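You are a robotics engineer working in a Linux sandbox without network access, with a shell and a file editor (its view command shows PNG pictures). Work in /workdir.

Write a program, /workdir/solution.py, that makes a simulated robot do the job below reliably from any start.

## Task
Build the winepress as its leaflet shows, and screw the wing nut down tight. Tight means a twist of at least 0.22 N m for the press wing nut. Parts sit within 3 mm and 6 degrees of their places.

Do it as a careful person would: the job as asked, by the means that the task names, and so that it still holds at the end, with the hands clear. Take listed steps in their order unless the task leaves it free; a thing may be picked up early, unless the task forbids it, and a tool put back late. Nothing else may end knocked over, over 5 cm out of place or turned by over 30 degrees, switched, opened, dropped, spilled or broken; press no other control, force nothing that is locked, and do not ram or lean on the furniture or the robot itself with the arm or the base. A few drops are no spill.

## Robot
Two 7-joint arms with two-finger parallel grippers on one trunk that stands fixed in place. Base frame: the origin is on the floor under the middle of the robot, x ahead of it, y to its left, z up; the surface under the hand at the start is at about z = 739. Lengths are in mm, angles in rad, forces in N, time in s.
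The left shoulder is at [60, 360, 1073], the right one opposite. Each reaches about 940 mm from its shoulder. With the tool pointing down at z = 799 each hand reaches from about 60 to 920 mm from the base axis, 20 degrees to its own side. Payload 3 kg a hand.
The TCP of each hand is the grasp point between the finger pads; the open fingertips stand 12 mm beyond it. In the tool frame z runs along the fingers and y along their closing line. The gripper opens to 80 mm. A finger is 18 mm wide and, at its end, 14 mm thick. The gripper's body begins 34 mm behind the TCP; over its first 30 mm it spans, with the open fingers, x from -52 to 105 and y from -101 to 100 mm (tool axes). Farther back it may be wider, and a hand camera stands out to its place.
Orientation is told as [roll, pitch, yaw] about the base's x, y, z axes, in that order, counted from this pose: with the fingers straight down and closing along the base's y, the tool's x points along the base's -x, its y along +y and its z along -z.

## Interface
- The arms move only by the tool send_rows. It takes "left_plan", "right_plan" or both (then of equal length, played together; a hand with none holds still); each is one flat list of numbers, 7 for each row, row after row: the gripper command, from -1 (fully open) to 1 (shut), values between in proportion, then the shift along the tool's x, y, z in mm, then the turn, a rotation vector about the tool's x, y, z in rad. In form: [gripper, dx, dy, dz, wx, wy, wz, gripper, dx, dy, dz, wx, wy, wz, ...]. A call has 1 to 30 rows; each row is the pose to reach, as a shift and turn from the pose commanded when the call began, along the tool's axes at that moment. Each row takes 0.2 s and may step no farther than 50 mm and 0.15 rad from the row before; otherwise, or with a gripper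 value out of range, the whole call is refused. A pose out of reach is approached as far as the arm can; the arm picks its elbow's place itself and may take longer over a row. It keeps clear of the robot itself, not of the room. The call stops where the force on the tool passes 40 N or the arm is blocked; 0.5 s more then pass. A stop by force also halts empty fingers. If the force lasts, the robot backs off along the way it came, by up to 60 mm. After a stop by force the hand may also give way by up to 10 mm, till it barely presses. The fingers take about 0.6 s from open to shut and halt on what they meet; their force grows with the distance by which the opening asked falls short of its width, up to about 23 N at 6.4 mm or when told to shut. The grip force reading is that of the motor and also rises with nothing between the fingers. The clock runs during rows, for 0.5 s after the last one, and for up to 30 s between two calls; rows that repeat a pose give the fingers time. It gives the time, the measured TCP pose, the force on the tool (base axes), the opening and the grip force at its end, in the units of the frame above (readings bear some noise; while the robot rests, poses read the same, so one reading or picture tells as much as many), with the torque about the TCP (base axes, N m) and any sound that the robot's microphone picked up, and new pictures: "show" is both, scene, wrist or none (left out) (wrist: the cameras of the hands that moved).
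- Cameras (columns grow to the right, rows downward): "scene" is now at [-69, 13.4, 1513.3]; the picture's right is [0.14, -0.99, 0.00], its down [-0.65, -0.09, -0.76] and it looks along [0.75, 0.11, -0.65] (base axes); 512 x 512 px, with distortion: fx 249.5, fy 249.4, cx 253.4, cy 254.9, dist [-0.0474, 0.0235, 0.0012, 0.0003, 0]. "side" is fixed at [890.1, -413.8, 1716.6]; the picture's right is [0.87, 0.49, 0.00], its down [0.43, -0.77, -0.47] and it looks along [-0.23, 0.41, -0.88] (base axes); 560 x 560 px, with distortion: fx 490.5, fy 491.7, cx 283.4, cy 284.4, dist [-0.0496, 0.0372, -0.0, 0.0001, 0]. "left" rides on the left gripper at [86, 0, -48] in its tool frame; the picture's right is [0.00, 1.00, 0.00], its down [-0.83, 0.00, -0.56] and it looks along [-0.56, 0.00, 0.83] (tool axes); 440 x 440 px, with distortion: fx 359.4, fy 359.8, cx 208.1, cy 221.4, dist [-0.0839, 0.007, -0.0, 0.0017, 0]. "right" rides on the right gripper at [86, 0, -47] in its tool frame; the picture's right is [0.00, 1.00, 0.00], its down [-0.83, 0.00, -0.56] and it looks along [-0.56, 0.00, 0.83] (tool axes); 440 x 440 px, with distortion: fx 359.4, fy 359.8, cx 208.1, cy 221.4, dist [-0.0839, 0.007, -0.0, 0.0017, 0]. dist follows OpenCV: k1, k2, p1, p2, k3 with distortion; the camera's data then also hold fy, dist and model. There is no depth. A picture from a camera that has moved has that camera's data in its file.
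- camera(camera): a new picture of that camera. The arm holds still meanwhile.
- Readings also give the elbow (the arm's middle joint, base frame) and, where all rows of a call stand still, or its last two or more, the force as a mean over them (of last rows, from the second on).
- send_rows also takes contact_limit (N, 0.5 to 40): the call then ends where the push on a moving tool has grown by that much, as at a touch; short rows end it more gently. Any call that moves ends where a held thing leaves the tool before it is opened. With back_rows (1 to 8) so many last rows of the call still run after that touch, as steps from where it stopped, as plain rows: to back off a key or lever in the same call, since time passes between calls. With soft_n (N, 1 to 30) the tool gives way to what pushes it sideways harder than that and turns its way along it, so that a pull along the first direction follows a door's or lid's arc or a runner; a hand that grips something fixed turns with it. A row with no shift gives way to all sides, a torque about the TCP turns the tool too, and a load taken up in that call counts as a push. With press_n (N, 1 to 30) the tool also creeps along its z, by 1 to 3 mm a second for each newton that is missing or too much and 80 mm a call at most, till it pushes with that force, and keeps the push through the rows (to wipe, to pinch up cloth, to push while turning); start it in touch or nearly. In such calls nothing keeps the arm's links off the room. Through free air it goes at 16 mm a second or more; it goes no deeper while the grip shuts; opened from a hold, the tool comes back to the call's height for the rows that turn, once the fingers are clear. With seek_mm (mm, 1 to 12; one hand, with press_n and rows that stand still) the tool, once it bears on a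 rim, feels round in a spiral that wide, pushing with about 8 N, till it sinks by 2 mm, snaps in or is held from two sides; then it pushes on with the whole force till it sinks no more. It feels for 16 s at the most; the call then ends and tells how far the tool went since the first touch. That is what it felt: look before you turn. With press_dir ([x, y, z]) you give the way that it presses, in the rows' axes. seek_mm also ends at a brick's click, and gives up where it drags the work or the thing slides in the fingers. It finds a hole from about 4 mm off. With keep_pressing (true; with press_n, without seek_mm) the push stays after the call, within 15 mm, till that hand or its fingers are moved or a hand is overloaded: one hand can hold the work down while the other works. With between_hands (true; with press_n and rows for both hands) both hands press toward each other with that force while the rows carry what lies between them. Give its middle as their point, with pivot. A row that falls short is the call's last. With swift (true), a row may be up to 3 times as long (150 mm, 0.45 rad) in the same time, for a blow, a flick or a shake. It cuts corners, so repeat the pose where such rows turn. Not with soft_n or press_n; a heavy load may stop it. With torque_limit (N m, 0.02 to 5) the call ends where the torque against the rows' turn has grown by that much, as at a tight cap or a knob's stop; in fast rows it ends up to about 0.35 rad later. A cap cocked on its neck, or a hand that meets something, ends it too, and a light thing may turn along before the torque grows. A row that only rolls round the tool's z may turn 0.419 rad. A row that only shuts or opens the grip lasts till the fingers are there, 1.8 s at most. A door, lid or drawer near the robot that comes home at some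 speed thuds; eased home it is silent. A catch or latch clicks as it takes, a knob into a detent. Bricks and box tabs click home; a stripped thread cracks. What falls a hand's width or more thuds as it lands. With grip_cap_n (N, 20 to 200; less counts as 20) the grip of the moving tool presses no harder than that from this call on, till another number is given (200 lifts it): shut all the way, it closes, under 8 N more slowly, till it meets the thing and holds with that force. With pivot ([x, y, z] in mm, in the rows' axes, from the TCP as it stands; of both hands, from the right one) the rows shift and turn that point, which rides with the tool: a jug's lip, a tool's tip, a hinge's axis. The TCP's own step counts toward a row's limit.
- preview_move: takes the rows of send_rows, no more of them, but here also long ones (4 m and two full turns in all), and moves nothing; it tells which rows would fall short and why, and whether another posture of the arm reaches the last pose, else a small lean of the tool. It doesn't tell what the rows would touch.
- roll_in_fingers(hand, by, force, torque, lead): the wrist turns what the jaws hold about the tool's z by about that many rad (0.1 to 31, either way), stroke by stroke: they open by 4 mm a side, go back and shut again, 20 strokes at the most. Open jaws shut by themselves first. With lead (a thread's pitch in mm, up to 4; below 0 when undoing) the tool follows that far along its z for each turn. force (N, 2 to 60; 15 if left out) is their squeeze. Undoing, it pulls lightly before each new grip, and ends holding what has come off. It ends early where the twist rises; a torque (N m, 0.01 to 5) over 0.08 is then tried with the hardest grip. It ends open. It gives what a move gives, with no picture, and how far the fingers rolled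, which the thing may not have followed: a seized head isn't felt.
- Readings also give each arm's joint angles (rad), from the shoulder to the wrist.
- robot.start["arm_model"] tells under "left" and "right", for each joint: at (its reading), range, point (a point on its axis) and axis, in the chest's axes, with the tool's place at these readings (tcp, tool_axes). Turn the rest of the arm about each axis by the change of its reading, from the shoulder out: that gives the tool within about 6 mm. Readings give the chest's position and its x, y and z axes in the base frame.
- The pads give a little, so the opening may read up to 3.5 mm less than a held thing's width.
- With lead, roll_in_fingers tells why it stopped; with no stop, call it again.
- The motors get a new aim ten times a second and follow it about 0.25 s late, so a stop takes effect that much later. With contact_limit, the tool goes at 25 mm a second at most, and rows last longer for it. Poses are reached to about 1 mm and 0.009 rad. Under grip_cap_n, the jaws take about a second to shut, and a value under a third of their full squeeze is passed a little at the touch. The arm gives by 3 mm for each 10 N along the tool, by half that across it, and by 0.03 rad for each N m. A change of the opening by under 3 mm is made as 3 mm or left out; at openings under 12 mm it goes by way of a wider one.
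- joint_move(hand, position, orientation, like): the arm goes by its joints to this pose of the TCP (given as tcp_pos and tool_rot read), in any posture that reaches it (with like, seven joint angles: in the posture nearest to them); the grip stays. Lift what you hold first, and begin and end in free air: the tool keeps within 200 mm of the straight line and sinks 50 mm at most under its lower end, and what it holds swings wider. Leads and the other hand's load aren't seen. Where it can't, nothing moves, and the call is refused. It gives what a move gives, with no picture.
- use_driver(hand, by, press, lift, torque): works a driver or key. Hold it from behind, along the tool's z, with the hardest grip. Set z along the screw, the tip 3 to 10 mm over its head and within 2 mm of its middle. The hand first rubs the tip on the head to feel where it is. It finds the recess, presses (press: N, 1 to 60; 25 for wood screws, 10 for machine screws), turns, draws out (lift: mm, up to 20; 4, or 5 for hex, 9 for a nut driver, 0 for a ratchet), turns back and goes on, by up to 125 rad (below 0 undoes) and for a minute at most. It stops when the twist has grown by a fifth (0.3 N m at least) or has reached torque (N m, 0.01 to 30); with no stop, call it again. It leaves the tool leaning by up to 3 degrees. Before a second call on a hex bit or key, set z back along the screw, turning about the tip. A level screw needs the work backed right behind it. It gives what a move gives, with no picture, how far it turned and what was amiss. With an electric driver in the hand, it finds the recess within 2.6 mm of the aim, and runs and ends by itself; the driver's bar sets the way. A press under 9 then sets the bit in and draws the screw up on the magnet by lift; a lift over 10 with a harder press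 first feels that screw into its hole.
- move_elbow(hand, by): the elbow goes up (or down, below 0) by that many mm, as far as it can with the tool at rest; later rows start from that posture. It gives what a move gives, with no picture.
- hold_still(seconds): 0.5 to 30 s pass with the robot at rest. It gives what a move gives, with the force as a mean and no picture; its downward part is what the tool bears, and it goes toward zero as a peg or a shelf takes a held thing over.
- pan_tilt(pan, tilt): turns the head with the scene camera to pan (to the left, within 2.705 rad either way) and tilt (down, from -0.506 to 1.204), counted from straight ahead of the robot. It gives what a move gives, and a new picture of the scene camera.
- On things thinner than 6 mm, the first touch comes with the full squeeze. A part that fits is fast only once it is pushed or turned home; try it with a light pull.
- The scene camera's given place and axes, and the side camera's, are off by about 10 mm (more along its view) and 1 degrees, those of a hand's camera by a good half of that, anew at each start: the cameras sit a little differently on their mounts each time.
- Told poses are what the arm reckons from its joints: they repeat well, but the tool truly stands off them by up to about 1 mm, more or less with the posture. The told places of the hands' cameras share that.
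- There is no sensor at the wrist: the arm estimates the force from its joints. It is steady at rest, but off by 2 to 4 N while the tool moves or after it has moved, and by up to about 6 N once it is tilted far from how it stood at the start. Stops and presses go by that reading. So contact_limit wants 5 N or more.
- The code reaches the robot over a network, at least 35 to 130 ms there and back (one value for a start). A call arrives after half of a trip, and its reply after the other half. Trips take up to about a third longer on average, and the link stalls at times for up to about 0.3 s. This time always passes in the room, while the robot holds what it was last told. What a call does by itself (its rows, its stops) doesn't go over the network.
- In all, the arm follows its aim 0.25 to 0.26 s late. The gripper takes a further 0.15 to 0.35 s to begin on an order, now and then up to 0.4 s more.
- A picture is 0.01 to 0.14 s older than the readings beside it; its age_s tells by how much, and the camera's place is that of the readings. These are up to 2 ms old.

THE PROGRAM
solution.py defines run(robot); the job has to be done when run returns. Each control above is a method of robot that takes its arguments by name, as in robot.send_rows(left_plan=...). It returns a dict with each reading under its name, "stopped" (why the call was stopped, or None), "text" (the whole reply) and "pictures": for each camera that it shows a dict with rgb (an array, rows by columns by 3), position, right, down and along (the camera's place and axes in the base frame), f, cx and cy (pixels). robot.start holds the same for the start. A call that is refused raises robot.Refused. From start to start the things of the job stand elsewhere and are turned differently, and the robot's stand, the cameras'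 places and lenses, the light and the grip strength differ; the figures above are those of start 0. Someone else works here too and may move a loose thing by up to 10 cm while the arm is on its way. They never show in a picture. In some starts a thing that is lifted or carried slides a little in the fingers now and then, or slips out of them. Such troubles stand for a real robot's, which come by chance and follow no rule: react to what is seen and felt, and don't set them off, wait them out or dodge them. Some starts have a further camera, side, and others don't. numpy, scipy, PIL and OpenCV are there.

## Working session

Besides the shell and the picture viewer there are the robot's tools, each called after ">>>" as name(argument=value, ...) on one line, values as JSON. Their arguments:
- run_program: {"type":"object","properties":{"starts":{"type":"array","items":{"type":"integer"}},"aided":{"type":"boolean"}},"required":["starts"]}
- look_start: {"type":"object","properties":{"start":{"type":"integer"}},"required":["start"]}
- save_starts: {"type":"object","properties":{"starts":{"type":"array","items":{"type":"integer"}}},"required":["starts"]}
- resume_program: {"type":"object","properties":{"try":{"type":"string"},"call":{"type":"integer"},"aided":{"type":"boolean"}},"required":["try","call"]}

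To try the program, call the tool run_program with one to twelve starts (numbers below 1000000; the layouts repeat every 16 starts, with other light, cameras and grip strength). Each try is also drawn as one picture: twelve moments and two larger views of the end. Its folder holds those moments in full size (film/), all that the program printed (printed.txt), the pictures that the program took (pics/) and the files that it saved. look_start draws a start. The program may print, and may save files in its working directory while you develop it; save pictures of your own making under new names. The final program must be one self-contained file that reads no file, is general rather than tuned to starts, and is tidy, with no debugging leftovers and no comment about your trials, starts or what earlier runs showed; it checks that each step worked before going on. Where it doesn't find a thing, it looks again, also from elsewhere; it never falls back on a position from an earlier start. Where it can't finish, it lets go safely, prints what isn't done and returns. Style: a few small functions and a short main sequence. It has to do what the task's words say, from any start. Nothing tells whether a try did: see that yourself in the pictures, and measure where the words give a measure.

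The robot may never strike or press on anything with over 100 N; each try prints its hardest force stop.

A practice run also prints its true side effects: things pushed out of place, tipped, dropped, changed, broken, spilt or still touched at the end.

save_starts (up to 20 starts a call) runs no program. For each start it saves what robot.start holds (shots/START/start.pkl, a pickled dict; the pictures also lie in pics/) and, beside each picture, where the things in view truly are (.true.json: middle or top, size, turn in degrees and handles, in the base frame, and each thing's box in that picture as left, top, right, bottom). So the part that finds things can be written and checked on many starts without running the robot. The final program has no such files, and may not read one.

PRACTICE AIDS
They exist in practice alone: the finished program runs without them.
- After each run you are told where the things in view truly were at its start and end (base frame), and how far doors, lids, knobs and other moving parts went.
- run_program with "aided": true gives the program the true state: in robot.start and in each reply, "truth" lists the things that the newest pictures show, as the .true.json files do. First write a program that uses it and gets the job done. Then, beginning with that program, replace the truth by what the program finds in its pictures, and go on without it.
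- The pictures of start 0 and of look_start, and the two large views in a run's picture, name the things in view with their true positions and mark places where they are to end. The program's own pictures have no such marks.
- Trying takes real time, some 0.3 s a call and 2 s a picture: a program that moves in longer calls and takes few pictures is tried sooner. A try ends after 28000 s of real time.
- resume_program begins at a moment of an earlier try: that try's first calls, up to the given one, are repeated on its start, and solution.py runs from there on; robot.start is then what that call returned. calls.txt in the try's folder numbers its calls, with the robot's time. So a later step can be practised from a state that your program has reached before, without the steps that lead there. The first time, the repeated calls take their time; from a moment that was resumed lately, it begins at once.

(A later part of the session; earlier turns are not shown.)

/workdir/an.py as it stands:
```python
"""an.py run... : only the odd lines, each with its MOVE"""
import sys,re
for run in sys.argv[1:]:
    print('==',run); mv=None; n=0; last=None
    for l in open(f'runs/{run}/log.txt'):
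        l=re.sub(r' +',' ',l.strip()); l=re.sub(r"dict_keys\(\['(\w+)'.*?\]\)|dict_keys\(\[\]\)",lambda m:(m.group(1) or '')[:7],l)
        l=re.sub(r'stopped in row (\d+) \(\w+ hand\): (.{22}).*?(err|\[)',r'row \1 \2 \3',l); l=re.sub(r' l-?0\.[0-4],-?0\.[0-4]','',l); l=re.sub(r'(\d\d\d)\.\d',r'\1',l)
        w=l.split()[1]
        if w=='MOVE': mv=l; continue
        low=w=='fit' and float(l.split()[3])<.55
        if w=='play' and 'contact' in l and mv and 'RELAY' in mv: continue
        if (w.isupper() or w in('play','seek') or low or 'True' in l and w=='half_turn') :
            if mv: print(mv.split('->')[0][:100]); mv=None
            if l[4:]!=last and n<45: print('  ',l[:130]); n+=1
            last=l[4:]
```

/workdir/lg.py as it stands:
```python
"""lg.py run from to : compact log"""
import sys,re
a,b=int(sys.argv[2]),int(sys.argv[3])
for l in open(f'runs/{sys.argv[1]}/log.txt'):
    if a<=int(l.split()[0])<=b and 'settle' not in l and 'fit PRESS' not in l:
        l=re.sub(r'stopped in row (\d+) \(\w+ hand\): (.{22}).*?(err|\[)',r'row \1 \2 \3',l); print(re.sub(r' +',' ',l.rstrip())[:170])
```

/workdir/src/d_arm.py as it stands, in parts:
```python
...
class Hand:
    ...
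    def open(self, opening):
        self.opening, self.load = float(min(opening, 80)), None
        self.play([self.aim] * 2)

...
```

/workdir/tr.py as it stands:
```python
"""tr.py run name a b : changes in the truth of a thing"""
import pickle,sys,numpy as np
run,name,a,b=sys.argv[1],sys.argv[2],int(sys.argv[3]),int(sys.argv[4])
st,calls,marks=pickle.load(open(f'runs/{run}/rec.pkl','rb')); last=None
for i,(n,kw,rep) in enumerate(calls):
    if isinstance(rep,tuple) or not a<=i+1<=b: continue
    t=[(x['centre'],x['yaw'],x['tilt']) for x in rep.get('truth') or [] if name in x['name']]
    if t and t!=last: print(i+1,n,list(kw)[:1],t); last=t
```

>>> run_program(starts=[34,44,45,47,48,51,53,55,56,57], aided=true)

```text
start 34: the program ran to its end; ended at 1833 s after 1238 calls; force stops 0; side effects: none; picture: runs/029_start34/film.png
truly, at the start (base frame, mm): press stave middle [576.0, 301.0, 798.0], turned 3.0 degrees; press stave middle [626.0, 304.0, 798.0], turned 3.0 degrees; press stave middle [676.0, 306.0, 798.0], turned 3.0 degrees; press stave middle [726.0, 309.0, 798.0], turned 3.0 degrees; press stave middle [776.0, 311.0, 798.0], turned 3.0 degrees; press stave middle [665.0, -55.0, 798.0], turned -3.0 degrees; press stave middle [715.0, -58.0, 798.0], turned -3.0 degrees; press stave middle [765.0, -60.0, 798.0], turned -3.0 degrees; press stave middle [815.0, -63.0, 798.0], turned -3.0 degrees; press stave middle [864.0, -65.0, 798.0], turned -3.0 degrees; press hoop middle [641.0, 454.0, 747.0], turned -5.0 degrees; half moon board middle [573.0, -188.0, 756.0], turned -108.0 degrees; half moon board middle [701.0, -248.0, 756.0], turned -87.0 degrees; notched press block middle [830.0, -167.0, 754.0], turned -22.0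 degrees; notched press block middle [791.0, -231.0, 754.0], turned -5.0 degrees; notched press block middle [799.0, -286.0, 754.0], turned -4.0 degrees
truly, at the end (base frame, mm): press stave middle [699.0, 35.0, 844.0], turned 72.0 degrees; press stave middle [775.0, 60.0, 844.0], turned -36.0 degrees; press stave middle [788.0, 100.0, 844.0], turned 0.0 degrees; press stave middle [651.0, 100.0, 844.0], turned 0.0 degrees; press stave middle [665.0, 141.0, 844.0], turned -36.0 degrees; press stave middle [776.0, 141.0, 844.0], turned 36.0 degrees; press stave middle [742.0, 165.0, 844.0], turned 72.0 degrees; press stave middle [699.0, 166.0, 844.0], turned -72.0 degrees; press stave middle [741.0, 37.0, 844.0], turned -72.0 degrees; press stave middle [664.0, 60.0, 844.0], turned 36.0 degrees; press hoop middle [719.0, 101.0, 869.0], turned -90.0 degrees; half moon board middle [691.0, 100.0, 812.0], turned 90.0 degrees; half moon board middle [750.0, 101.0, 812.0], turned -90.0 degrees; notched press block middle [746.0, 100.0, 864.0], turned -90.0 degrees; notched press block middle [694.0, 101.0, 864.0], turned 90.0 degrees; notched press block middle [720.0, 126.0, 839.0], turned 0.0 degrees
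The winepress is not finished: a part has come out of its place.

start 44: the program ran to its end; ended at 1781 s after 1252 calls; force stops 0; side effects: none; picture: runs/029_start44/film.png
truly, at the start (base frame, mm): press stave middle [655.0, 278.0, 798.0], turned 5.0 degrees; press stave middle [705.0, 282.0, 798.0], turned 5.0 degrees; press stave middle [755.0, 287.0, 798.0], turned 5.0 degrees; press stave middle [805.0, 292.0, 798.0], turned 5.0 degrees; press stave middle [855.0, 297.0, 798.0], turned 5.0 degrees; press stave middle [590.0, -106.0, 798.0], turned 0.0 degrees; press stave middle [640.0, -106.0, 798.0], turned 0.0 degrees; press stave middle [690.0, -107.0, 798.0], turned 0.0 degrees; press stave middle [740.0, -107.0, 798.0], turned 0.0 degrees; press stave middle [790.0, -107.0, 798.0], turned 0.0 degrees; press hoop middle [649.0, 484.0, 747.0], turned 8.0 degrees; half moon board middle [594.0, -257.0, 756.0], turned -76.0 degrees; half moon board middle [690.0, -227.0, 756.0], turned -79.0 degrees; notched press block middle [793.0, -167.0, 754.0], turned -1.0 degrees; notched press block middle [784.0, -233.0, 754.0], turned 3.0 degrees; notched press block middle [811.0, -289.0, 754.0], turned -2.0 degrees
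truly, at the end (base frame, mm): press stave middle [776.0, 60.0, 844.0], turned -36.0 degrees; press stave middle [789.0, 100.0, 844.0], turned 0.0 degrees; press stave middle [776.0, 140.0, 844.0], turned 36.0 degrees; press stave middle [742.0, 166.0, 844.0], turned 72.0 degrees; press stave middle [699.0, 166.0, 844.0], turned -72.0 degrees; press stave middle [741.0, 35.0, 844.0], turned -72.0 degrees; press stave middle [665.0, 59.0, 844.0], turned 36.0 degrees; press stave middle [651.0, 100.0, 844.0], turned 0.0 degrees; press stave middle [665.0, 140.0, 844.0], turned -36.0 degrees; press stave middle [699.0, 35.0, 844.0], turned 72.0 degrees; press hoop middle [720.0, 100.0, 869.0], turned 89.0 degrees; half moon board middle [690.0, 100.0, 812.0], turned 90.0 degrees; half moon board middle [751.0, 99.0, 812.0], turned -90.0 degrees; notched press block middle [747.0, 99.0, 864.0], turned -91.0 degrees; notched press block middle [721.0, 126.0, 839.0], turned -1.0 degrees; notched press block middle [720.0, 74.0, 839.0], turned -1.0 degrees
The winepress is not finished: the stave was not found again.

start 45: the program ran to its end; ended at 1582 s after 1108 calls; force stops 0; side effects: none; picture: runs/029_start45/film.png
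truly, at the start (base frame, mm): press stave middle [590.0, 261.0, 798.0], turned -2.0 degrees; press stave middle [640.0, 259.0, 798.0], turned -2.0 degrees; press stave middle [690.0, 256.0, 798.0], turned -2.0 degrees; press stave middle [739.0, 254.0, 798.0], turned -2.0 degrees; press stave middle [789.0, 252.0, 798.0], turned -2.0 degrees; press stave middle [635.0, -92.0, 798.0], turned 9.0 degrees; press stave middle [684.0, -85.0, 798.0], turned 9.0 degrees; press stave middle [733.0, -78.0, 798.0], turned 9.0 degrees; press stave middle [783.0, -70.0, 798.0], turned 9.0 degrees; press stave middle [832.0, -63.0, 798.0], turned 9.0 degrees; press hoop middle [642.0, 432.0, 747.0], turned -4.0 degrees; half moon board middle [590.0, -228.0, 756.0], turned -73.0 degrees; half moon board middle [698.0, -236.0, 756.0], turned -84.0 degrees; notched press block middle [828.0, -174.0, 754.0], turned 10.0 degrees; notched press block middle [801.0, -225.0, 754.0], turned 4.0 degrees; notched press block middle [804.0, -283.0, 754.0], turned 7.0 degrees
truly, at the end (base frame, mm): press stave middle [775.0, 59.0, 844.0], turned -37.0 degrees; press stave middle [665.0, 59.0, 844.0], turned 36.0 degrees; press stave middle [651.0, 100.0, 844.0], turned 1.0 degrees; press stave middle [665.0, 140.0, 844.0], turned -36.0 degrees; press stave middle [699.0, 166.0, 844.0], turned -72.0 degrees; press stave middle [789.0, 100.0, 844.0], turned 0.0 degrees; press stave middle [776.0, 140.0, 844.0], turned 36.0 degrees; press stave middle [741.0, 165.0, 844.0], turned 72.0 degrees; press stave middle [698.0, 34.0, 844.0], turned 71.0 degrees; press stave middle [741.0, 34.0, 844.0], turned 108.0 degrees; press hoop middle [720.0, 100.0, 869.0], turned -90.0 degrees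; half moon board middle [690.0, 100.0, 812.0], turned 90.0 degrees; half moon board middle [750.0, 99.0, 812.0], turned -90.0 degrees; notched press block middle [747.0, 99.0, 864.0], turned 89.0 degrees; notched press block middle [720.0, 73.0, 839.0], turned -1.0 degrees; notched press block middle [721.0, 125.0, 839.0], turned 0.0 degrees
The winepress is built and its wing nut is tight.

start 47: the program ran to its end; ended at 1690 s after 1188 calls; force stops 0; side effects: none; picture: runs/029_start47/film.png
truly, at the start (base frame, mm): press stave middle [581.0, 306.0, 798.0], turned -9.0 degrees; press stave middle [631.0, 299.0, 798.0], turned -9.0 degrees; press stave middle [680.0, 291.0, 798.0], turned -9.0 degrees; press stave middle [729.0, 283.0, 798.0], turned -9.0 degrees; press stave middle [779.0, 275.0, 798.0], turned -9.0 degrees; press stave middle [563.0, -93.0, 798.0], turned -1.0 degrees; press stave middle [613.0, -94.0, 798.0], turned -1.0 degrees; press stave middle [663.0, -95.0, 798.0], turned -1.0 degrees; press stave middle [713.0, -95.0, 798.0], turned -1.0 degrees; press stave middle [763.0, -96.0, 798.0], turned -1.0 degrees; press hoop middle [637.0, 462.0, 747.0], turned 4.0 degrees; half moon board middle [599.0, -208.0, 756.0], turned -106.0 degrees; half moon board middle [685.0, -215.0, 756.0], turned -90.0 degrees; notched press block middle [786.0, -174.0, 754.0], turned -18.0 degrees; notched press block middle [813.0, -230.0, 754.0], turned 10.0 degrees; notched press block middle [817.0, -283.0, 754.0], turned 0.0 degrees
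truly, at the end (base frame, mm): press stave middle [741.0, 35.0, 844.0], turned -72.0 degrees; press stave middle [664.0, 59.0, 844.0], turned 36.0 degrees; press stave middle [651.0, 100.0, 844.0], turned 0.0 degrees; press stave middle [664.0, 141.0, 844.0], turned -36.0 degrees; press stave middle [699.0, 166.0, 844.0], turned -72.0 degrees; press stave middle [776.0, 59.0, 844.0], turned -36.0 degrees; press stave middle [789.0, 100.0, 844.0], turned 0.0 degrees; press stave middle [776.0, 141.0, 844.0], turned 36.0 degrees; press stave middle [741.0, 166.0, 844.0], turned 72.0 degrees; press stave middle [699.0, 35.0, 844.0], turned 71.0 degrees; press hoop middle [721.0, 100.0, 869.0], turned 90.0 degrees; half moon board middle [690.0, 101.0, 812.0], turned 90.0 degrees; half moon board middle [750.0, 99.0, 812.0], turned -90.0 degrees; notched press block middle [746.0, 100.0, 864.0], turned 89.0 degrees; notched press block middle [721.0, 74.0, 839.0], turned -1.0 degrees; notched press block middle [695.0, 101.0, 864.0], turned 89.0 degrees
The winepress is built and its wing nut is tight.

start 48: the program ran to its end; ended at 1850 s after 1240 calls; force stops 0; side effects: none; picture: runs/029_start48/film.png
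truly, at the start (base frame, mm): press stave middle [698.0, 258.0, 798.0], turned 0.0 degrees; press stave middle [748.0, 258.0, 798.0], turned 0.0 degrees; press stave middle [798.0, 257.0, 798.0], turned 0.0 degrees; press stave middle [848.0, 257.0, 798.0], turned 0.0 degrees; press stave middle [898.0, 256.0, 798.0], turned 0.0 degrees; press stave middle [615.0, -104.0, 798.0], turned 4.0 degrees; press stave middle [665.0, -100.0, 798.0], turned 4.0 degrees; press stave middle [715.0, -97.0, 798.0], turned 4.0 degrees; press stave middle [765.0, -94.0, 798.0], turned 4.0 degrees; press stave middle [815.0, -91.0, 798.0], turned 4.0 degrees; press hoop middle [721.0, 433.0, 747.0], turned -22.0 degrees; half moon board middle [560.0, -244.0, 756.0], turned -89.0 degrees; half moon board middle [661.0, -220.0, 756.0], turned -77.0 degrees; notched press block middle [771.0, -175.0, 754.0], turned 3.0 degrees; notched press block middle [806.0, -223.0, 754.0], turned 8.0 degrees; notched press block middle [807.0, -278.0, 754.0], turned -12.0 degrees
truly, at the end (base frame, mm): press stave middle [664.0, 60.0, 844.0], turned 37.0 degrees; press stave middle [651.0, 100.0, 844.0], turned 0.0 degrees; press stave middle [664.0, 141.0, 844.0], turned -36.0 degrees; press stave middle [741.0, 166.0, 844.0], turned 72.0 degrees; press stave middle [699.0, 166.0, 844.0], turned -72.0 degrees; press stave middle [775.0, 60.0, 844.0], turned -36.0 degrees; press stave middle [789.0, 100.0, 844.0], turned 0.0 degrees; press stave middle [776.0, 140.0, 844.0], turned 36.0 degrees; press stave middle [699.0, 35.0, 844.0], turned 72.0 degrees; press stave middle [741.0, 35.0, 844.0], turned -73.0 degrees; press hoop middle [720.0, 101.0, 869.0], turned -90.0 degrees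; half moon board middle [689.0, 101.0, 812.0], turned 90.0 degrees; half moon board middle [750.0, 101.0, 812.0], turned -90.0 degrees; notched press block middle [746.0, 101.0, 864.0], turned -89.0 degrees; notched press block middle [721.0, 74.0, 839.0], turned -1.0 degrees; notched press block middle [720.0, 126.0, 839.0], turned 0.0 degrees
The winepress is built and its wing nut is tight.

start 51: the program ran to its end; ended at 1735 s after 1212 calls; force stops 0; side effects: none; picture: runs/029_start51/film.png
truly, at the start (base frame, mm): press stave middle [655.0, 284.0, 798.0], turned 1.0 degrees; press stave middle [705.0, 285.0, 798.0], turned 1.0 degrees; press stave middle [755.0, 286.0, 798.0], turned 1.0 degrees; press stave middle [805.0, 287.0, 798.0], turned 1.0 degrees; press stave middle [855.0, 288.0, 798.0], turned 1.0 degrees; press stave middle [608.0, -103.0, 798.0], turned 1.0 degrees; press stave middle [658.0, -102.0, 798.0], turned 1.0 degrees; press stave middle [708.0, -101.0, 798.0], turned 1.0 degrees; press stave middle [758.0, -101.0, 798.0], turned 1.0 degrees; press stave middle [808.0, -100.0, 798.0], turned 1.0 degrees; press hoop middle [660.0, 479.0, 747.0], turned -6.0 degrees; half moon board middle [571.0, -254.0, 756.0], turned -77.0 degrees; half moon board middle [674.0, -238.0, 756.0], turned -92.0 degrees; notched press block middle [825.0, -166.0, 754.0], turned 7.0 degrees; notched press block middle [804.0, -225.0, 754.0], turned -7.0 degrees; notched press block middle [783.0, -274.0, 754.0], turned -12.0 degrees
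truly, at the end (base frame, mm): press stave middle [699.0, 34.0, 844.0], turned 72.0 degrees; press stave middle [789.0, 100.0, 844.0], turned 1.0 degrees; press stave middle [664.0, 141.0, 844.0], turned -36.0 degrees; press stave middle [741.0, 165.0, 844.0], turned 72.0 degrees; press stave middle [699.0, 166.0, 844.0], turned -72.0 degrees; press stave middle [776.0, 60.0, 844.0], turned -36.0 degrees; press stave middle [651.0, 100.0, 844.0], turned 1.0 degrees; press stave middle [776.0, 140.0, 844.0], turned 36.0 degrees; press stave middle [664.0, 59.0, 844.0], turned 36.0 degrees; press stave middle [741.0, 34.0, 844.0], turned -72.0 degrees; press hoop middle [719.0, 101.0, 869.0], turned -89.0 degrees; half moon board middle [691.0, 100.0, 812.0], turned 90.0 degrees; half moon board middle [750.0, 101.0, 812.0], turned -90.0 degrees; notched press block middle [746.0, 100.0, 864.0], turned 90.0 degrees; notched press block middle [694.0, 100.0, 864.0], turned -90.0 degrees; notched press block middle [721.0, 126.0, 839.0], turned 0.0 degrees
The winepress is built and its wing nut is tight.

start 53: the program ran to its end; ended at 1708 s after 1177 calls; force stops 0; side effects: none; picture: runs/029_start53/film.png
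truly, at the start (base frame, mm): press stave middle [626.0, 307.0, 798.0], turned -9.0 degrees; press stave middle [675.0, 299.0, 798.0], turned -9.0 degrees; press stave middle [725.0, 291.0, 798.0], turned -9.0 degrees; press stave middle [774.0, 283.0, 798.0], turned -9.0 degrees; press stave middle [824.0, 275.0, 798.0], turned -9.0 degrees; press stave middle [662.0, -57.0, 798.0], turned -5.0 degrees; press stave middle [712.0, -61.0, 798.0], turned -5.0 degrees; press stave middle [762.0, -65.0, 798.0], turned -5.0 degrees; press stave middle [811.0, -69.0, 798.0], turned -5.0 degrees; press stave middle [861.0, -73.0, 798.0], turned -5.0 degrees; press hoop middle [719.0, 440.0, 747.0], turned 0.0 degrees; half moon board middle [575.0, -142.0, 756.0], turned -81.0 degrees; half moon board middle [673.0, -205.0, 756.0], turned -90.0 degrees; notched press block middle [798.0, -155.0, 754.0], turned -5.0 degrees; notched press block middle [783.0, -198.0, 754.0], turned -3.0 degrees; notched press block middle [844.0, -245.0, 754.0], turned 10.0 degrees
truly, at the end (base frame, mm): press stave middle [776.0, 60.0, 844.0], turned -36.0 degrees; press stave middle [664.0, 59.0, 844.0], turned 36.0 degrees; press stave middle [789.0, 100.0, 844.0], turned 0.0 degrees; press stave middle [664.0, 141.0, 844.0], turned -36.0 degrees; press stave middle [699.0, 165.0, 844.0], turned -72.0 degrees; press stave middle [775.0, 141.0, 844.0], turned 36.0 degrees; press stave middle [651.0, 100.0, 844.0], turned 0.0 degrees; press stave middle [741.0, 165.0, 844.0], turned 72.0 degrees; press stave middle [699.0, 35.0, 844.0], turned -108.0 degrees; press stave middle [741.0, 34.0, 844.0], turned 108.0 degrees; press hoop middle [719.0, 101.0, 869.0], turned 90.0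 degrees; half moon board middle [690.0, 100.0, 812.0], turned 90.0 degrees; half moon board middle [750.0, 99.0, 812.0], turned -90.0 degrees; notched press block middle [746.0, 100.0, 864.0], turned -90.0 degrees; notched press block middle [694.0, 100.0, 864.0], turned -90.0 degrees; notched press block middle [720.0, 74.0, 839.0], turned -1.0 degrees
The winepress is built and its wing nut is tight.

start 55: the program ran to its end; ended at 1829 s after 1052 calls; force stops 0; side effects: none; picture: runs/029_start55/film.png
truly, at the start (base frame, mm): press stave middle [669.0, 298.0, 798.0], turned 3.0 degrees; press stave middle [718.0, 301.0, 798.0], turned 3.0 degrees; press stave middle [768.0, 304.0, 798.0], turned 3.0 degrees; press stave middle [818.0, 307.0, 798.0], turned 3.0 degrees; press stave middle [868.0, 310.0, 798.0], turned 3.0 degrees; press stave middle [658.0, -77.0, 798.0], turned 8.0 degrees; press stave middle [707.0, -70.0, 798.0], turned 8.0 degrees; press stave middle [757.0, -63.0, 798.0], turned 8.0 degrees; press stave middle [806.0, -56.0, 798.0], turned 8.0 degrees; press stave middle [856.0, -49.0, 798.0], turned 8.0 degrees; press hoop middle [662.0, 488.0, 747.0], turned -11.0 degrees; half moon board middle [571.0, -177.0, 756.0], turned -99.0 degrees; half moon board middle [680.0, -214.0, 756.0], turned -94.0 degrees; notched press block middle [821.0, -156.0, 754.0], turned -12.0 degrees; notched press block middle [833.0, -220.0, 754.0], turned 21.0 degrees; notched press block middle [781.0, -274.0, 754.0], turned 1.0 degrees
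truly, at the end (base frame, mm): press stave middle [776.0, 60.0, 844.0], turned -36.0 degrees; press stave middle [664.0, 59.0, 844.0], turned 36.0 degrees; press stave middle [776.0, 140.0, 844.0], turned 36.0 degrees; press stave middle [699.0, 165.0, 844.0], turned -72.0 degrees; press stave middle [665.0, 141.0, 844.0], turned -36.0 degrees; press stave middle [789.0, 100.0, 844.0], turned 0.0 degrees; press stave middle [651.0, 100.0, 844.0], turned 0.0 degrees; press stave middle [741.0, 165.0, 844.0], turned 72.0 degrees; press stave middle [699.0, 35.0, 844.0], turned 72.0 degrees; press stave middle [861.0, 40.0, 756.0], turned -15.0 degrees; press hoop middle [662.0, 488.0, 747.0], turned -11.0 degrees; half moon board middle [690.0, 100.0, 812.0], turned 90.0 degrees; half moon board middle [751.0, 100.0, 812.0], turned -90.0 degrees; notched press block middle [746.0, 100.0, 864.0], turned -90.0 degrees; notched press block middle [720.0, 126.0, 839.0], turned 0.0 degrees; notched press block middle [720.0, 74.0, 839.0], turned 0.0 degrees
The winepress is not finished: no way was found to take the stave to its place.

start 56: the program ran to its end; ended at 2302 s after 1540 calls; force stops 0; side effects: none; picture: runs/029_start56/film.png
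truly, at the start (base frame, mm): press stave middle [598.0, 303.0, 798.0], turned -10.0 degrees; press stave middle [647.0, 295.0, 798.0], turned -10.0 degrees; press stave middle [697.0, 286.0, 798.0], turned -10.0 degrees; press stave middle [746.0, 278.0, 798.0], turned -10.0 degrees; press stave middle [795.0, 269.0, 798.0], turned -10.0 degrees; press stave middle [653.0, -106.0, 798.0], turned 15.0 degrees; press stave middle [701.0, -93.0, 798.0], turned 15.0 degrees; press stave middle [749.0, -80.0, 798.0], turned 15.0 degrees; press stave middle [798.0, -67.0, 798.0], turned 15.0 degrees; press stave middle [846.0, -54.0, 798.0], turned 15.0 degrees; press hoop middle [672.0, 461.0, 747.0], turned 14.0 degrees; half moon board middle [567.0, -137.0, 756.0], turned -96.0 degrees; half moon board middle [685.0, -215.0, 756.0], turned -90.0 degrees; notched press block middle [839.0, -183.0, 754.0], turned -3.0 degrees; notched press block middle [802.0, -232.0, 754.0], turned 3.0 degrees; notched press block middle [817.0, -274.0, 754.0], turned -6.0 degrees
truly, at the end (base frame, mm): press stave middle [776.0, 60.0, 844.0], turned -36.0 degrees; press stave middle [789.0, 100.0, 844.0], turned 0.0 degrees; press stave middle [651.0, 100.0, 844.0], turned 0.0 degrees; press stave middle [664.0, 140.0, 844.0], turned -36.0 degrees; press stave middle [699.0, 166.0, 844.0], turned -72.0 degrees; press stave middle [776.0, 140.0, 844.0], turned 36.0 degrees; press stave middle [741.0, 166.0, 844.0], turned 72.0 degrees; press stave middle [664.0, 60.0, 844.0], turned 36.0 degrees; press stave middle [699.0, 35.0, 844.0], turned 72.0 degrees; press stave middle [742.0, 34.0, 844.0], turned 108.0 degrees; press hoop middle [721.0, 101.0, 869.0], turned 91.0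 degrees; half moon board middle [690.0, 100.0, 812.0], turned 90.0 degrees; half moon board middle [750.0, 100.0, 812.0], turned -90.0 degrees; notched press block middle [746.0, 99.0, 864.0], turned 89.0 degrees; notched press block middle [694.0, 101.0, 864.0], turned 89.0 degrees; notched press block middle [721.0, 126.0, 839.0], turned -1.0 degrees
The winepress is built and its wing nut is tight.

start 57: the program ran to its end; ended at 1763 s after 1207 calls; force stops 1, the hardest at 51 N; side effects: none; picture: runs/029_start57/film.png
truly, at the start (base frame, mm): press stave middle [599.0, 305.0, 798.0], turned -13.0 degrees; press stave middle [648.0, 294.0, 798.0], turned -13.0 degrees; press stave middle [697.0, 283.0, 798.0], turned -13.0 degrees; press stave middle [746.0, 272.0, 798.0], turned -13.0 degrees; press stave middle [795.0, 261.0, 798.0], turned -13.0 degrees; press stave middle [628.0, -81.0, 798.0], turned -5.0 degrees; press stave middle [678.0, -85.0, 798.0], turned -5.0 degrees; press stave middle [728.0, -90.0, 798.0], turned -5.0 degrees; press stave middle [778.0, -94.0, 798.0], turned -5.0 degrees; press stave middle [828.0, -98.0, 798.0], turned -5.0 degrees; press hoop middle [645.0, 471.0, 747.0], turned 9.0 degrees; half moon board middle [583.0, -228.0, 756.0], turned -97.0 degrees; half moon board middle [682.0, -258.0, 756.0], turned -107.0 degrees; notched press block middle [746.0, -168.0, 754.0], turned 5.0 degrees; notched press block middle [838.0, -226.0, 754.0], turned -7.0 degrees; notched press block middle [804.0, -278.0, 754.0], turned 5.0 degrees
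truly, at the end (base frame, mm): press stave middle [776.0, 59.0, 844.0], turned -36.0 degrees; press stave middle [664.0, 59.0, 844.0], turned 36.0 degrees; press stave middle [651.0, 100.0, 844.0], turned 0.0 degrees; press stave middle [665.0, 141.0, 844.0], turned -36.0 degrees; press stave middle [699.0, 165.0, 844.0], turned -72.0 degrees; press stave middle [789.0, 100.0, 844.0], turned 0.0 degrees; press stave middle [775.0, 140.0, 844.0], turned 36.0 degrees; press stave middle [741.0, 165.0, 844.0], turned 72.0 degrees; press stave middle [699.0, 34.0, 844.0], turned 72.0 degrees; press stave middle [742.0, 34.0, 844.0], turned -72.0 degrees; press hoop middle [720.0, 100.0, 869.0], turned 90.0 degrees; half moon board middle [691.0, 100.0, 812.0], turned 90.0 degrees; half moon board middle [750.0, 100.0, 812.0], turned -90.0 degrees; notched press block middle [746.0, 98.0, 864.0], turned 88.0 degrees; notched press block middle [720.0, 125.0, 839.0], turned 0.0 degrees; notched press block middle [694.0, 100.0, 864.0], turned 89.0 degrees
The winepress is built and its wing nut is tight.
```

```bash
cd /workdir && python an.py 029_start34 029_start44 029_start55 029_start56 029_start57 | grep -v UNWIND
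```

```text
== 029_start34
81 MOVE board left w20.1 tilt 0.30 [546 -179 739 y-108] 
   106 HELD 0.88 (-1.2 -0.8 1.9) (-0.1 -4.3 -0.3)
628 MOVE stave left w10 tilt 0.00 [625 304 749 y-177] 
   644 SLIPPED row 5 the held thing left th [624 304 952 y-87 l-179,-9.1] 0.0
   668 HUNT stave 4 0.84 [625 304 749 y3] 14
   668 RELOCATED (625 304 798) [([626, 304, 798], 3.0, 0)] [([626, 304, 798], 3.0, 0)]
707 MOVE stave left w10 tilt 0.00 [575 301 749 y-177] 
   730 HELD 0.81 (-1.8 0.1 5.2) (-0.1 -0.1 -0.3)
764 MOVE hoop left w29 tilt 0.20 [642 454 739 y175] 
863 MOVE wing nut right w30 tilt 0.20 [662 -383 739 y157] 
   886 SLIPPED row 3 the held thing left th [663 -383 812 y158 l63.6,156] 0.0
   910 HUNT wing nut 4 0.68 [658 -373 752 y148 l-66.1,61.6] 17
   910 RELOCATED (665 -365 752) [] []
910 MOVE wing nut right w15.8 tilt 0.00 RELAY [658 -373 752 y148 l-66.1,61.6] 
   946 HANDED right -> left 29.7
   946 ASIDE
   952 SLIPPED row 4 the held thing left th [648 499 774 y-130 l124,-113] 0.0
   976 HUNT wing nut 4 0.76 [642 490 739 y72 l0.1,1.5] 12
   976 RELOCATED (642 490 750) [] []
976 MOVE wing nut left w30 tilt 0.00 [642 490 739 y72 l0.1,1.5] 
   1008 play left contact row 5 the force on the tool  err (0.2 -0.3 1.1) F (2.2 0.1 -0.8) z 926
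   1207 play left torque_ row 21 the torque grew by the err (-0.1 -1.0 1.0) F (0.8 -1.3 -0.8) z 917
   1211 half_turn True 0.37
   1235 CHECK FAILED ST0.81/0.4 ST0.77/1.0 ST0.76/0.4 ST0.72/0.8 ST0.82/0.5 ST0.80/1.0 ST0.51/4.8 ST0.78/1.4 ST0.80/1.5 ST0.78/0.8 HO
   1235 EMPTY_HANDS None
== 029_start44
47 MOVE board right w20.1 tilt 0.30 [662 -234 739 y-79] 
   74 HELD 0.70 (-2.2 0.2 1.0) (0.4 -3.5 -0.3)
429 MOVE stave left w10 tilt 0.30 [741 -108 748 y180] 
582 MOVE stave left w10 tilt 0.00 [641 -107 749 y180] 
   612 play left contact row 3 the force on the tool  err (-0.1 0.3 12.2) F (-0.6 -2.1 -1.1) z 904
   612 NOT IN 12.2
821 MOVE wing nut right w30 tilt 0.20 [624 -377 739 y160] 
   860 play right contact row 5 the force on the tool  err (-0.9 0.7 1.6) F (-1.5 0.1 -2.3) z 928
   1061 play left torque_ row 24 the torque grew by the err (-0.5 -0.6 0.4) F (-1.9 0.4 1.1) z 916
   1081 half_turn True 0.91
   1130 HUNT stave 4 0.41 [649 149 796 y145 l5.9,8.5] 10
   1228 HUNT stave 16 0.39 [610 112 949 y170 l-11.6,135] 36
   1249 HUNT stave 4 0.40 [759 134 878 y20 l27.7,6.8] 9
   1249 EMPTY_HANDS None
== 029_start55
262 MOVE block left w20.2 tilt 0.55 [698 -226 738 y167] 
   305 NOT IN 3.2
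343 MOVE stave right w34 tilt 0.35 [855 -49.7 749 y-172] 
   367 SOUND heard: thud
   367 SLIPPED row 4 the held thing left th [845 -40.9 974 y-135 l-39.7,157] 9.8
   391 HUNT stave 4 0.78 [848 -6.7 754 y-15 l-86.1,23.4] 16
   391 RELOCATED (860 40.6 755) [] [([861, 40.0, 756], -15.0, 90)]
697 MOVE stave left w10 tilt 0.00 [667 297 749 y-176] 
   724 HELD 0.81 (-0.6 0.0 8.7) (-0.3 -0.6 -0.3)
   758 HUNT stave 4 0.63 [756 130 890 y162 l2.1,-83.0] 9
   852 HUNT stave 16 0.43 [651 127 955 y74 l-22.5,130] 33
   873 HUNT stave 4 0.42 [762 134 876 y164 l13.3,-62.7] 11
   873 RELOCATED (707 128 896) [] []
873 MOVE stave right w34 tilt -0.87 RELAY [756 130 890 y162 l2.1,-83.0] 
   882 fit STAVE 0.27 (0.6 0.4 -0.2) (0.0 -0.0 -0.6)
   909 HUNT stave 4 0.42 [724 149 892 y-105 l86.5,-2.1] 11
   1007 HUNT stave 16 0.81 [846 -8.0 756 y166 l-86.4,23.5] 41
   1028 HUNT stave 4 0.76 [846 -8.7 756 y164 l-88.1,24.6] 14
   1028 RELOCATED (860 38.5 755) [([861, 40.0, 756], -15.0, 90)] [([861, 40.0, 756], -15.0, 90)]
   1049 HUNT stave 4 0.90 [847 -8.6 755 y165 l-86.8,23.5] 8
   1049 RELOCATED (859 38.7 755) [([861, 40.0, 756], -15.0, 90)] [([861, 40.0, 756], -15.0, 90)]
   1049 EMPTY_HANDS None
== 029_start56
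82 MOVE board left w20.1 tilt 0.30 [536 -132 739 y-97] 
   91 fit BOARD 0.01 (-3.7 0.5 0.1) (0.0 -0.0 4.5)
   118 HUNT board 4 0.89 [532 -43.9 738 y-102] 14
   118 RELOCATED (561 -49.8 755) [([561, -50.0, 756], -102, 0)] [([561, -50.0, 756], -102, 0)]
439 MOVE stave right w10 tilt 0.00 [798 -66.0 749 y-165] 
   458 SLIPPED row 4 the held thing left th [796 -67.0 861 y-22 l119,-134] 0.0
   482 HUNT stave 4 0.92 [797 -66.3 749 y-165] 16
   482 RELOCATED (797 -66.3 798) [([798, -67.0, 798], 15.0, 0)] [([798, -66.0, 798], 15.0, 0)]
638 MOVE stave left w10 tilt 0.00 [746 279 748 y170] 
717 MOVE stave left w10 tilt 0.00 [697 287 749 y170] 
   737 SLIPPED row 3 the held thing left th [696 287 916 y-100 l177,-29.7] 0.0
   761 HUNT stave 4 0.92 [698 288 749 y-9] 14
   761 RELOCATED (698 288 798) [([698, 288, 798], -10.0, 0)] [([697, 286, 798], -10.0, 0)]
990 MOVE wing nut right w30 tilt 0.20 [652 -323 739 y148] 
   1009 SLIPPED row 4 the held thing left th [651 -323 778 y149 l88.3,143] 19.9
   1033 HUNT wing nut 4 0.77 [652 -324 739 y148] 11
   1033 RELOCATED (652 -324 750) [] []
1033 MOVE wing nut right w30 tilt 0.20 [652 -324 739 y148] 
   1051 SLIPPED row 3 the held thing left th [651 -323 814 y152 l84.9,145] 0.0
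   1075 HUNT wing nut 4 0.72 [688 -271 754 y-116 l56.0,70.3] 12
   1075 RELOCATED (696 -278 754) [] []
1075 MOVE wing nut right w15.8 tilt 0.00 RELAY [688 -271 754 y-116 l56.0,70.3] 
   1081 fit NUT 0.52 (-0.5 -0.4 -0.0) (0.0 0.0 0.6)
   1111 HANDED right -> left 29.6
   1111 ASIDE
   1120 play left contact row 6 the force on the tool  err (0.2 -0.4 4.0) F (0.4 0.5 -0.7) z 757
1125 MOVE wing nut left w30 tilt 0.00 [630 499 739 y0 l0.0,0.8] 
   1347 play left torque_ row 29 the torque grew by the err (-0.4 -0.5 0.7) F (0.9 -0.1 0.0) z 917
   1375 half_turn True 0.85
   1421 HUNT stave 4 0.47 [696 46.1 892 y-129 l2.1,3.6] 9
   1516 HUNT stave 16 0.38 [710 158 908 y-115 l21.5,2.8] 28
   1537 HUNT stave 4 0.80 [742 165 795 y-107 l-0.9,-0.1] 9
   1537 RELOCATED (742 166 844) [([741, 166, 844], 72.0, 1)] [([741, 166, 844], 72.0, 1)]
   1537 EMPTY_HANDS None
== 029_start57
50 MOVE board right w20.1 tilt 0.30 [652 -249 739 y-107] 
   73 HELD 0.85 (-2.1 -0.9 1.4) (0.0 -4.5 0.4)
87 MOVE board left w20.1 tilt 0.30 [551 -223 739 y-97] 
   105 SLIPPED row 4 the held thing left th [582 -202 791 y82 l161,-21.2] 0.0
   132 HUNT board 4 0.88 [552 -222 737 y-94] 13
   132 RELOCATED (582 -224 754) [([583, -225, 756], -94.0, 0)] [([583, -225, 756], -94.0, 0)]
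282 MOVE block right w30 tilt 0.50 RELAY [744 -167 739 y5] 
   298 play right  row 1 the force on the tool  err (0.5 0.5 5.3) F (1.5 1.4 0.2) z 784
624 MOVE stave left w10 tilt 0.00 [628 -80.0 748 y-5] 
   643 SLIPPED row 4 the held thing left th [628 -80.3 860 y-5 l137,115] 0.0
   670 HUNT stave 4 0.93 [626 -80.7 749 y175 l1.1,11.8] 17
   670 RELOCATED (636 -81.6 797) [([637, -82.0, 798], -5.0, 12)] [([637, -82.0, 798], -5.0, 12)]
933 MOVE wing nut right w30 tilt -0.20 [753 -381 739 y18] 
   1165 play left torque_ row 23 the torque grew by the err (0.1 0.1 -0.0) F (1.0 -0.5 -0.1) z 915
   1180 half_turn True 0.93
   1204 EMPTY_HANDS None
```

```bash
cd /workdir && python lg.py 029_start55 690 760; echo; python lg.py 029_start57 282 345; grep -h "checked\|CHECK" runs/029*/log.txt | cut -c1-200 | awk 'length>110' | head -24; python tr.py 029_start57 block 282 305 | cut -c1-220
```

```text
 692 set_in -0.1
 697 fit STAVE 0.93 (-0.5 0.0 0.5) (-0.0 0.2 -0.1)
 697 stands [-56.3 -40.6 56.5 y-144 l-0.0,0.2] ([664.0, 59.0, 844.0], 36.0, 0)
 697 MOVE stave left w10 tilt 0.00 [667.7 297.0 749.2 y-176 l-0.0,0.1] -> [775.0 58.7 794.8 y144 l-0.1,-0.0]
 703 fit STAVE 0.92 (-0.3 0.9 0.3) (0.0 -0.1 -0.0)
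 715 gap 9.2 force 29.1
 724 HELD 0.81 (-0.6 0.0 8.7) (-0.3 -0.6 -0.3)
 727 held 0.88 (-0.2 -0.1 1.5) (0.0 0.7 -0.1)
 732 set_in -0.4
 737 fit STAVE 0.97 (0.5 -0.3 0.5) (-0.3 0.0 -0.2)
 737 stands [56.3 -40.8 56.5 y144 l-0.3,0.0] ([776.0, 60.0, 844.0], -36.0, 0)
 758 HUNT stave 4 0.63 [756.5 130.2 890.7 y162 l2.1,-83.0] 9

 282 fit BLOCK 0.98 (-0.3 0.4 -0.9) (-0.0 -0.2 0.1)
 282 stands [-26.4 0.4 109.1 y90 l-0.0,-0.2] ([694.0, 101.0, 864.0], 90.0, 0)
 282 MOVE block right w30 tilt 0.50 RELAY [744.3 -167.1 739.0 y5 l-0.0,0.0] -> [604.3 -167.1 739.0 y5 l-0.0,0.0]
 288 fit BLOCK 0.86 (0.8 0.1 -0.7) (-0.1 0.0 -0.1)
 296 gap 28.2 force 44.2
 298 play right dict_keys([]) row 1 the force on the tool err (0.5 0.5 5.3) F (1.5 1.4 0.2) z 784.0
 302 fit BLOCK 0.94 (-2.8 -0.2 -2.4) (-0.0 0.0 -0.2)
 302 stands [602.6 -166.8 737.6 y5 l-0.1,-0.1] ([603.0, -167.0, 754.0], 5.0, 0)
 302 MOVE block left w20.2 tilt 0.30 [602.6 -166.8 737.6 y5 l-0.1,-0.1] -> [746.3 99.6 848.8 y90 l-0.0,-0.0]
 311 fit BLOCK 0.91 (0.6 -1.0 0.5) (0.0 -0.0 0.2)
 323 gap 19.8 force 44.6
 332 held 0.78 (0.0 0.6 -0.4) (0.0 -0.4 0.1)
 337 set_in -0.4
 342 fit BLOCK 0.87 (-0.1 -0.4 -0.9) (0.0 -0.2 -0.1)
 342 stands [26.0 -0.4 109.1 y90 l0.0,-0.2] ([746.0, 100.0, 864.0], 90.0, 0)
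 764    checked ST0.82/0.3 ST0.88/1.0 ST0.87/0.4 ST0.81/0.8 ST0.88/0.5 ST0.89/1.1 ST0.82/1.7 ST0.82/1.3 ST0.84/1.5 ST0.82/0.8 BL0.82/0.6 BL0.82/0.5 BL0.84/0.7 BL0.78/0.3
 863    checked ST0.80/0.3 ST0.83/1.0 ST0.83/0.3 ST0.80/0.9 ST0.84/0.6 ST0.84/1.1 ST0.46/4.7 ST0.79/1.4 ST0.82/1.5 ST0.80/0.7 HO0.51/0.7 BL0.78/0.4 BL0.79/0.4 BL0.80/0.4 PL0.79/0.5
1235 CHECK FAILED ST0.81/0.4 ST0.77/1.0 ST0.76/0.4 ST0.72/0.8 ST0.82/0.5 ST0.80/1.0 ST0.51/4.8 ST0.78/1.4 ST0.80/1.5 ST0.78/0.8 HO0.48/1.5 BL0.76/0.9 BL0.83/0.5 BL0.72/0.6 PL0.70/0.6
 724    checked ST0.71/0.7 ST0.59/1.2 ST0.71/1.5 ST0.64/1.4 ST0.70/1.1 ST0.73/1.7 ST0.70/1.8 ST0.65/1.1 ST0.81/1.1 ST0.72/1.0 BL0.73/0.3 BL0.81/0.8 BL0.69/0.8 BL0.82/0.3
 821    checked ST0.64/0.6 ST0.55/1.6 ST0.69/1.4 ST0.71/1.5 ST0.69/1.3 ST0.69/1.7 ST0.69/1.7 ST0.70/1.2 ST0.75/0.9 ST0.70/1.2 HO0.46/1.1 BL0.65/0.4 BL0.69/0.5 BL0.69/0.2 PL0.70/0.8
 730    checked ST0.81/1.7 ST0.84/1.4 ST0.83/2.4 ST0.82/1.6 ST0.80/1.4 ST0.77/2.4 ST0.75/0.6 ST0.80/0.9 ST0.77/1.5 ST0.76/1.0 BL0.65/1.1 BL0.74/0.6 BL0.85/0.4 BL0.87/0.2
 851    checked ST0.76/2.0 ST0.77/1.2 ST0.80/2.2 ST0.72/1.6 ST0.73/1.2 ST0.77/2.4 ST0.66/0.6 ST0.76/1.1 ST0.76/1.5 ST0.80/1.1 HO0.52/0.7 BL0.78/0.5 BL0.79/0.3 BL0.79/0.2 PL0.75/0.1
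1105    checked ST0.70/1.8 ST0.76/1.2 ST0.71/2.3 ST0.74/1.7 ST0.76/1.3 ST0.70/2.3 ST0.66/0.6 ST0.77/1.0 ST0.73/1.4 ST0.74/1.2 HO0.52/1.0 BL0.79/1.0 BL0.79/0.7 BL0.74/1.4 PL0.54/1.5
 812    checked ST0.80/1.1 ST0.92/1.2 ST0.80/1.4 ST0.79/1.9 ST0.79/0.9 ST0.82/2.1 ST0.76/0.8 ST0.78/1.0 ST0.72/1.0 ST0.82/0.9 BL0.82/0.7 BL0.83/0.4 BL0.73/1.0 BL0.80/0.4
 917    checked ST0.80/1.2 ST0.82/1.2 ST0.77/1.3 ST0.80/1.9 ST0.78/0.8 ST0.79/2.0 ST0.73/0.9 ST0.77/1.0 ST0.77/1.0 ST0.73/0.9 HO0.57/0.5 BL0.78/0.6 BL0.75/0.4 BL0.78/0.3 PL0.80/0.3
1185    checked ST0.76/1.1 ST0.79/1.1 ST0.78/1.3 ST0.70/1.8 ST0.78/0.8 ST0.80/1.9 ST0.70/0.8 ST0.76/0.9 ST0.79/0.9 ST0.67/0.9 HO0.58/0.2 BL0.81/0.7 BL0.71/0.6 BL0.81/0.6 PL0.59/0.5
 871    checked ST0.83/1.1 ST0.89/1.0 ST0.86/0.5 ST0.87/1.0 ST0.85/0.8 ST0.87/1.8 ST0.88/1.2 ST0.87/0.9 ST0.85/0.7 ST0.86/0.7 BL0.84/0.6 BL0.77/0.3 BL0.81/0.6 BL0.72/0.6
 972    checked ST0.80/1.1 ST0.88/1.0 ST0.84/0.5 ST0.83/1.0 ST0.87/0.9 ST0.82/1.9 ST0.85/1.0 ST0.80/0.9 ST0.82/0.6 ST0.81/0.7 HO0.57/0.9 BL0.72/0.3 BL0.80/0.7 BL0.77/0.5 PL0.84/0.0
1237    checked ST0.83/1.1 ST0.85/1.0 ST0.78/0.5 ST0.85/1.1 ST0.82/0.8 ST0.82/1.7 ST0.86/1.1 ST0.83/1.0 ST0.81/0.5 ST0.73/0.7 HO0.59/1.1 BL0.80/0.5 BL0.82/0.3 BL0.73/0.7 PL0.68/0.6
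 825    checked ST0.75/0.9 ST0.61/1.2 ST0.66/1.4 ST0.68/1.4 ST0.69/0.9 ST0.74/2.2 ST0.73/2.0 ST0.59/1.5 ST0.76/1.2 ST0.69/0.5 BL0.79/0.5 BL0.78/0.9 BL0.72/0.5 BL0.78/1.3
 935    checked ST0.68/0.9 ST0.67/1.2 ST0.55/2.4 ST0.68/1.4 ST0.69/1.0 ST0.63/2.3 ST0.71/2.0 ST0.65/1.5 ST0.72/1.2 ST0.65/0.6 HO0.50/0.4 BL0.76/0.2 BL0.71/0.5 BL0.70/1.3 PL0.59/0.7
1209    checked ST0.65/0.9 ST0.60/1.2 ST0.65/1.5 ST0.67/1.3 ST0.61/1.0 ST0.68/2.2 ST0.68/1.7 ST0.62/1.2 ST0.71/1.2 ST0.59/0.5 HO0.49/0.3 BL0.64/0.7 BL0.71/0.9 BL0.70/1.4 PL0.50/1.4
 798    checked ST0.80/1.1 ST0.86/0.4 ST0.76/1.9 ST0.84/1.8 ST0.81/1.1 ST0.79/1.5 ST0.78/1.6 ST0.87/0.9 ST0.81/1.1 ST0.77/1.1 BL0.84/0.2 BL0.81/0.2 BL0.69/0.7 BL0.80/0.2
 916    checked ST0.78/1.3 ST0.86/0.3 ST0.74/1.7 ST0.79/1.8 ST0.72/1.1 ST0.84/1.4 ST0.67/1.3 ST0.80/1.0 ST0.77/1.1 ST0.78/1.2 HO0.52/1.0 BL0.79/0.4 BL0.78/0.4 BL0.74/0.3 PL0.77/0.2
1174    checked ST0.76/1.3 ST0.81/0.3 ST0.71/1.8 ST0.83/1.9 ST0.74/1.0 ST0.78/1.5 ST0.73/1.3 ST0.79/0.8 ST0.78/1.1 ST0.67/0.8 HO0.57/1.1 BL0.68/0.6 BL0.66/0.5 BL0.81/0.2 PL0.59/0.6
 888    checked ST0.87/1.5 ST0.82/0.2 ST0.88/1.0 ST0.91/0.8 ST0.78/0.8 ST0.85/1.1 ST0.86/0.8 ST0.89/0.3 ST0.84/1.2 ST0.84/1.3 BL0.77/0.2 BL0.73/0.4 BL0.81/0.6 BL0.77/0.6
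 990    checked ST0.82/1.6 ST0.77/0.1 ST0.84/1.1 ST0.86/0.8 ST0.80/0.8 ST0.82/1.2 ST0.85/1.1 ST0.88/0.4 ST0.82/1.3 ST0.80/1.2 HO0.57/0.1 BL0.81/0.4 BL0.77/0.4 BL0.75/0.6 PL0.83/0.3
1537    checked ST0.83/1.5 ST0.73/0.2 ST0.81/1.0 ST0.89/0.8 ST0.69/0.6 ST0.78/1.2 ST0.82/1.0 ST0.90/0.3 ST0.43/4.4 ST0.78/1.4 HO0.59/0.2 BL0.79/0.9 BL0.77/1.0 BL0.73/0.6 PL0.67/0.5
 809    checked ST0.85/1.7 ST0.89/0.7 ST0.91/0.8 ST0.86/0.7 ST0.83/0.7 ST0.90/1.1 ST0.91/0.8 ST0.81/1.5 ST0.87/0.9 ST0.88/1.7 BL0.76/0.8 BL0.82/0.8 BL0.81/0.6 BL0.71/0.6
282 camera ['camera'] [([746.0, -168.0, 754.0], 5.0, 0), ([720.0, 126.0, 839.0], 0.0, 0), ([694.0, 101.0, 864.0], 90.0, 0)]
296 send_rows ['right_plan'] [([745.0, -168.0, 754.0], 5.0, 0), ([720.0, 126.0, 839.0], 0.0, 0), ([694.0, 101.0, 864.0], 90.0, 0)]
297 send_rows ['right_plan'] [([605.0, -167.0, 754.0], 5.0, 0), ([720.0, 126.0, 839.0], 0.0, 0), ([694.0, 101.0, 864.0], 90.0, 0)]
298 send_rows ['right_plan'] [([603.0, -167.0, 754.0], 5.0, 0), ([720.0, 126.0, 839.0], 0.0, 0), ([694.0, 101.0, 864.0], 90.0, 0)]
```

```bash
cd /workdir && python - <<'E'
import pickle
st,calls,marks=pickle.load(open('/workdir/runs/029_start57/rec.pkl','rb'))
for i in range(292,300):
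    n,kw,r=calls[i]; print(i+1,n,len(kw.get('right_plan',[]))//7,r['right_force'],r['right_torque'],r['right_tcp_pos'],r['right_tool_rot'],r['right_finger_gap'],r['right_joint angles'],r['right_elbow'])
print(calls[297][2]['text'][:700])
E
python tr.py 029_start34 stave 380 1238 | grep -o "^[0-9]* [a-z_]*\|(\[74[12].0, 3[0-9].0, 844.0\], [-0-9.]*, [0-9]*)" | tr '\n' ' ' | grep -o "[0-9]* [a-z_]* (\[[^)]*)" | awk '{k=$3$4$5$6$7; if(k!=p) print; p=k}'
```

```text
293 send_rows 2 [1.7, 1.4, -3.4] [0.25, 0.21, 0.29] [745.0, -167.5, 806.6] [0.0, 0.497, -1.482] 38.1 [0.11, 0.852, 0.096, 1.518, 0.595, 0.822, 1.23] [349.0, -320.0, 1218.9]
294 send_rows 8 [1.1, 1.8, -3.1] [0.18, 0.03, 0.23] [744.8, -166.6, 780.2] [0.0, 0.499, -1.482] 38.1 [0.11, 0.908, 0.101, 1.496, 0.602, 0.794, 1.213] [357.0, -319.0, 1203.1]
295 send_rows 2 [0.6, 1.5, -0.7] [0.24, 0.0, 0.18] [745.0, -167.0, 779.0] [0.002, 0.497, -1.48] 38.1 [0.11, 0.909, 0.101, 1.494, 0.602, 0.794, 1.211] [356.9, -318.9, 1202.0]
296 send_rows 2 [0.2, 1.8, 0.1] [0.22, 0.0, 0.17] [745.0, -167.2, 779.0] [0.0, 0.497, -1.482] 28.2 [0.11, 0.909, 0.101, 1.494, 0.602, 0.794, 1.213] [356.9, -318.9, 1202.0]
297 send_rows 19 [2.8, 1.1, 2.6] [0.15, 0.04, 0.25] [605.1, -166.6, 780.7] [0.005, 0.497, -1.478] 27.2 [0.038, 0.606, 0.243, 2.082, 0.773, 0.52, 1.025] [304.9, -331.1, 1287.0]
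298 send_rows 2 [1.5, 1.4, 0.2] [-0.07, 0.21, 0.23] [604.9, -166.4, 784.0] [0.001, 0.497, -1.48] 21.8 [0.04, 0.599, 0.241, 2.084, 0.771, 0.525, 1.03] [303.1, -331.0, 1289.1]
299 send_rows 4 [0.1, 1.4, -4.8] [0.06, 0.1, 0.12] [605.0, -166.7, 804.3] [0.003, 0.497, -1.478] 34.6 [0.044, 0.548, 0.232, 2.101, 0.757, 0.555, 1.056] [292.0, -331.0, 1300.9]
300 send_rows 3 [-0.2, 0.0, -4.1] [0.3, -0.02, -0.02] [605.5, -166.5, 838.3] [0.001, 0.497, -1.48] 34.6 [0.049, 0.468, 0.22, 2.122, 0.733, 0.609, 1.105] [273.0, -331.0, 1319.0]
t: 445.0
left_tcp_pos: [430.2, 469.3, 1060.3]
left_tool_rot: [0.003, -0.002, 0.0]
left_force: [0.8, -0.6, 0.5]
left_mean force: [0.85, -1.4, -0.01]
left_torque: [0.1, 0.12, -0.14]
left_finger_gap: 26.2
left_grip_force: 0.1
left_joint angles: [0.035, -0.511, -0.302, 2.588, -0.171, 1.051, -0.147]
left_elbow: [-25.0, 386.9, 1386.9]
right_tcp_pos: [604.9, -166.4, 784.0]
right_tool_rot: [0.001, 0.497, -1.48]
right_force: [1.5, 1.4, 0.2]
right_mean force: [-1.17, 1.1, 4.44]
right_torque: [-0.07, 0.21, 0.23]
right_finger_gap: 21.8
right_grip_force: 0.0
right_joint angles: [0.04, 0.599, 0.241, 2.084, 0.771, 0.525, 1.03]
right_elbow: [303.1, -331.0, 1289.1]
right joints allow a turn about the tool's 
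380 send_rows ([741.0, 34.0, 844.0], -72.0, 0)
1026 send_rows ([741.0, 37.0, 844.0], -72.0, 4)
1027 send_rows ([741.0, 37.0, 844.0], -72.0, 3)
1041 send_rows ([741.0, 36.0, 844.0], -72.0, 3)
1057 send_rows ([741.0, 37.0, 844.0], -72.0, 3)
```

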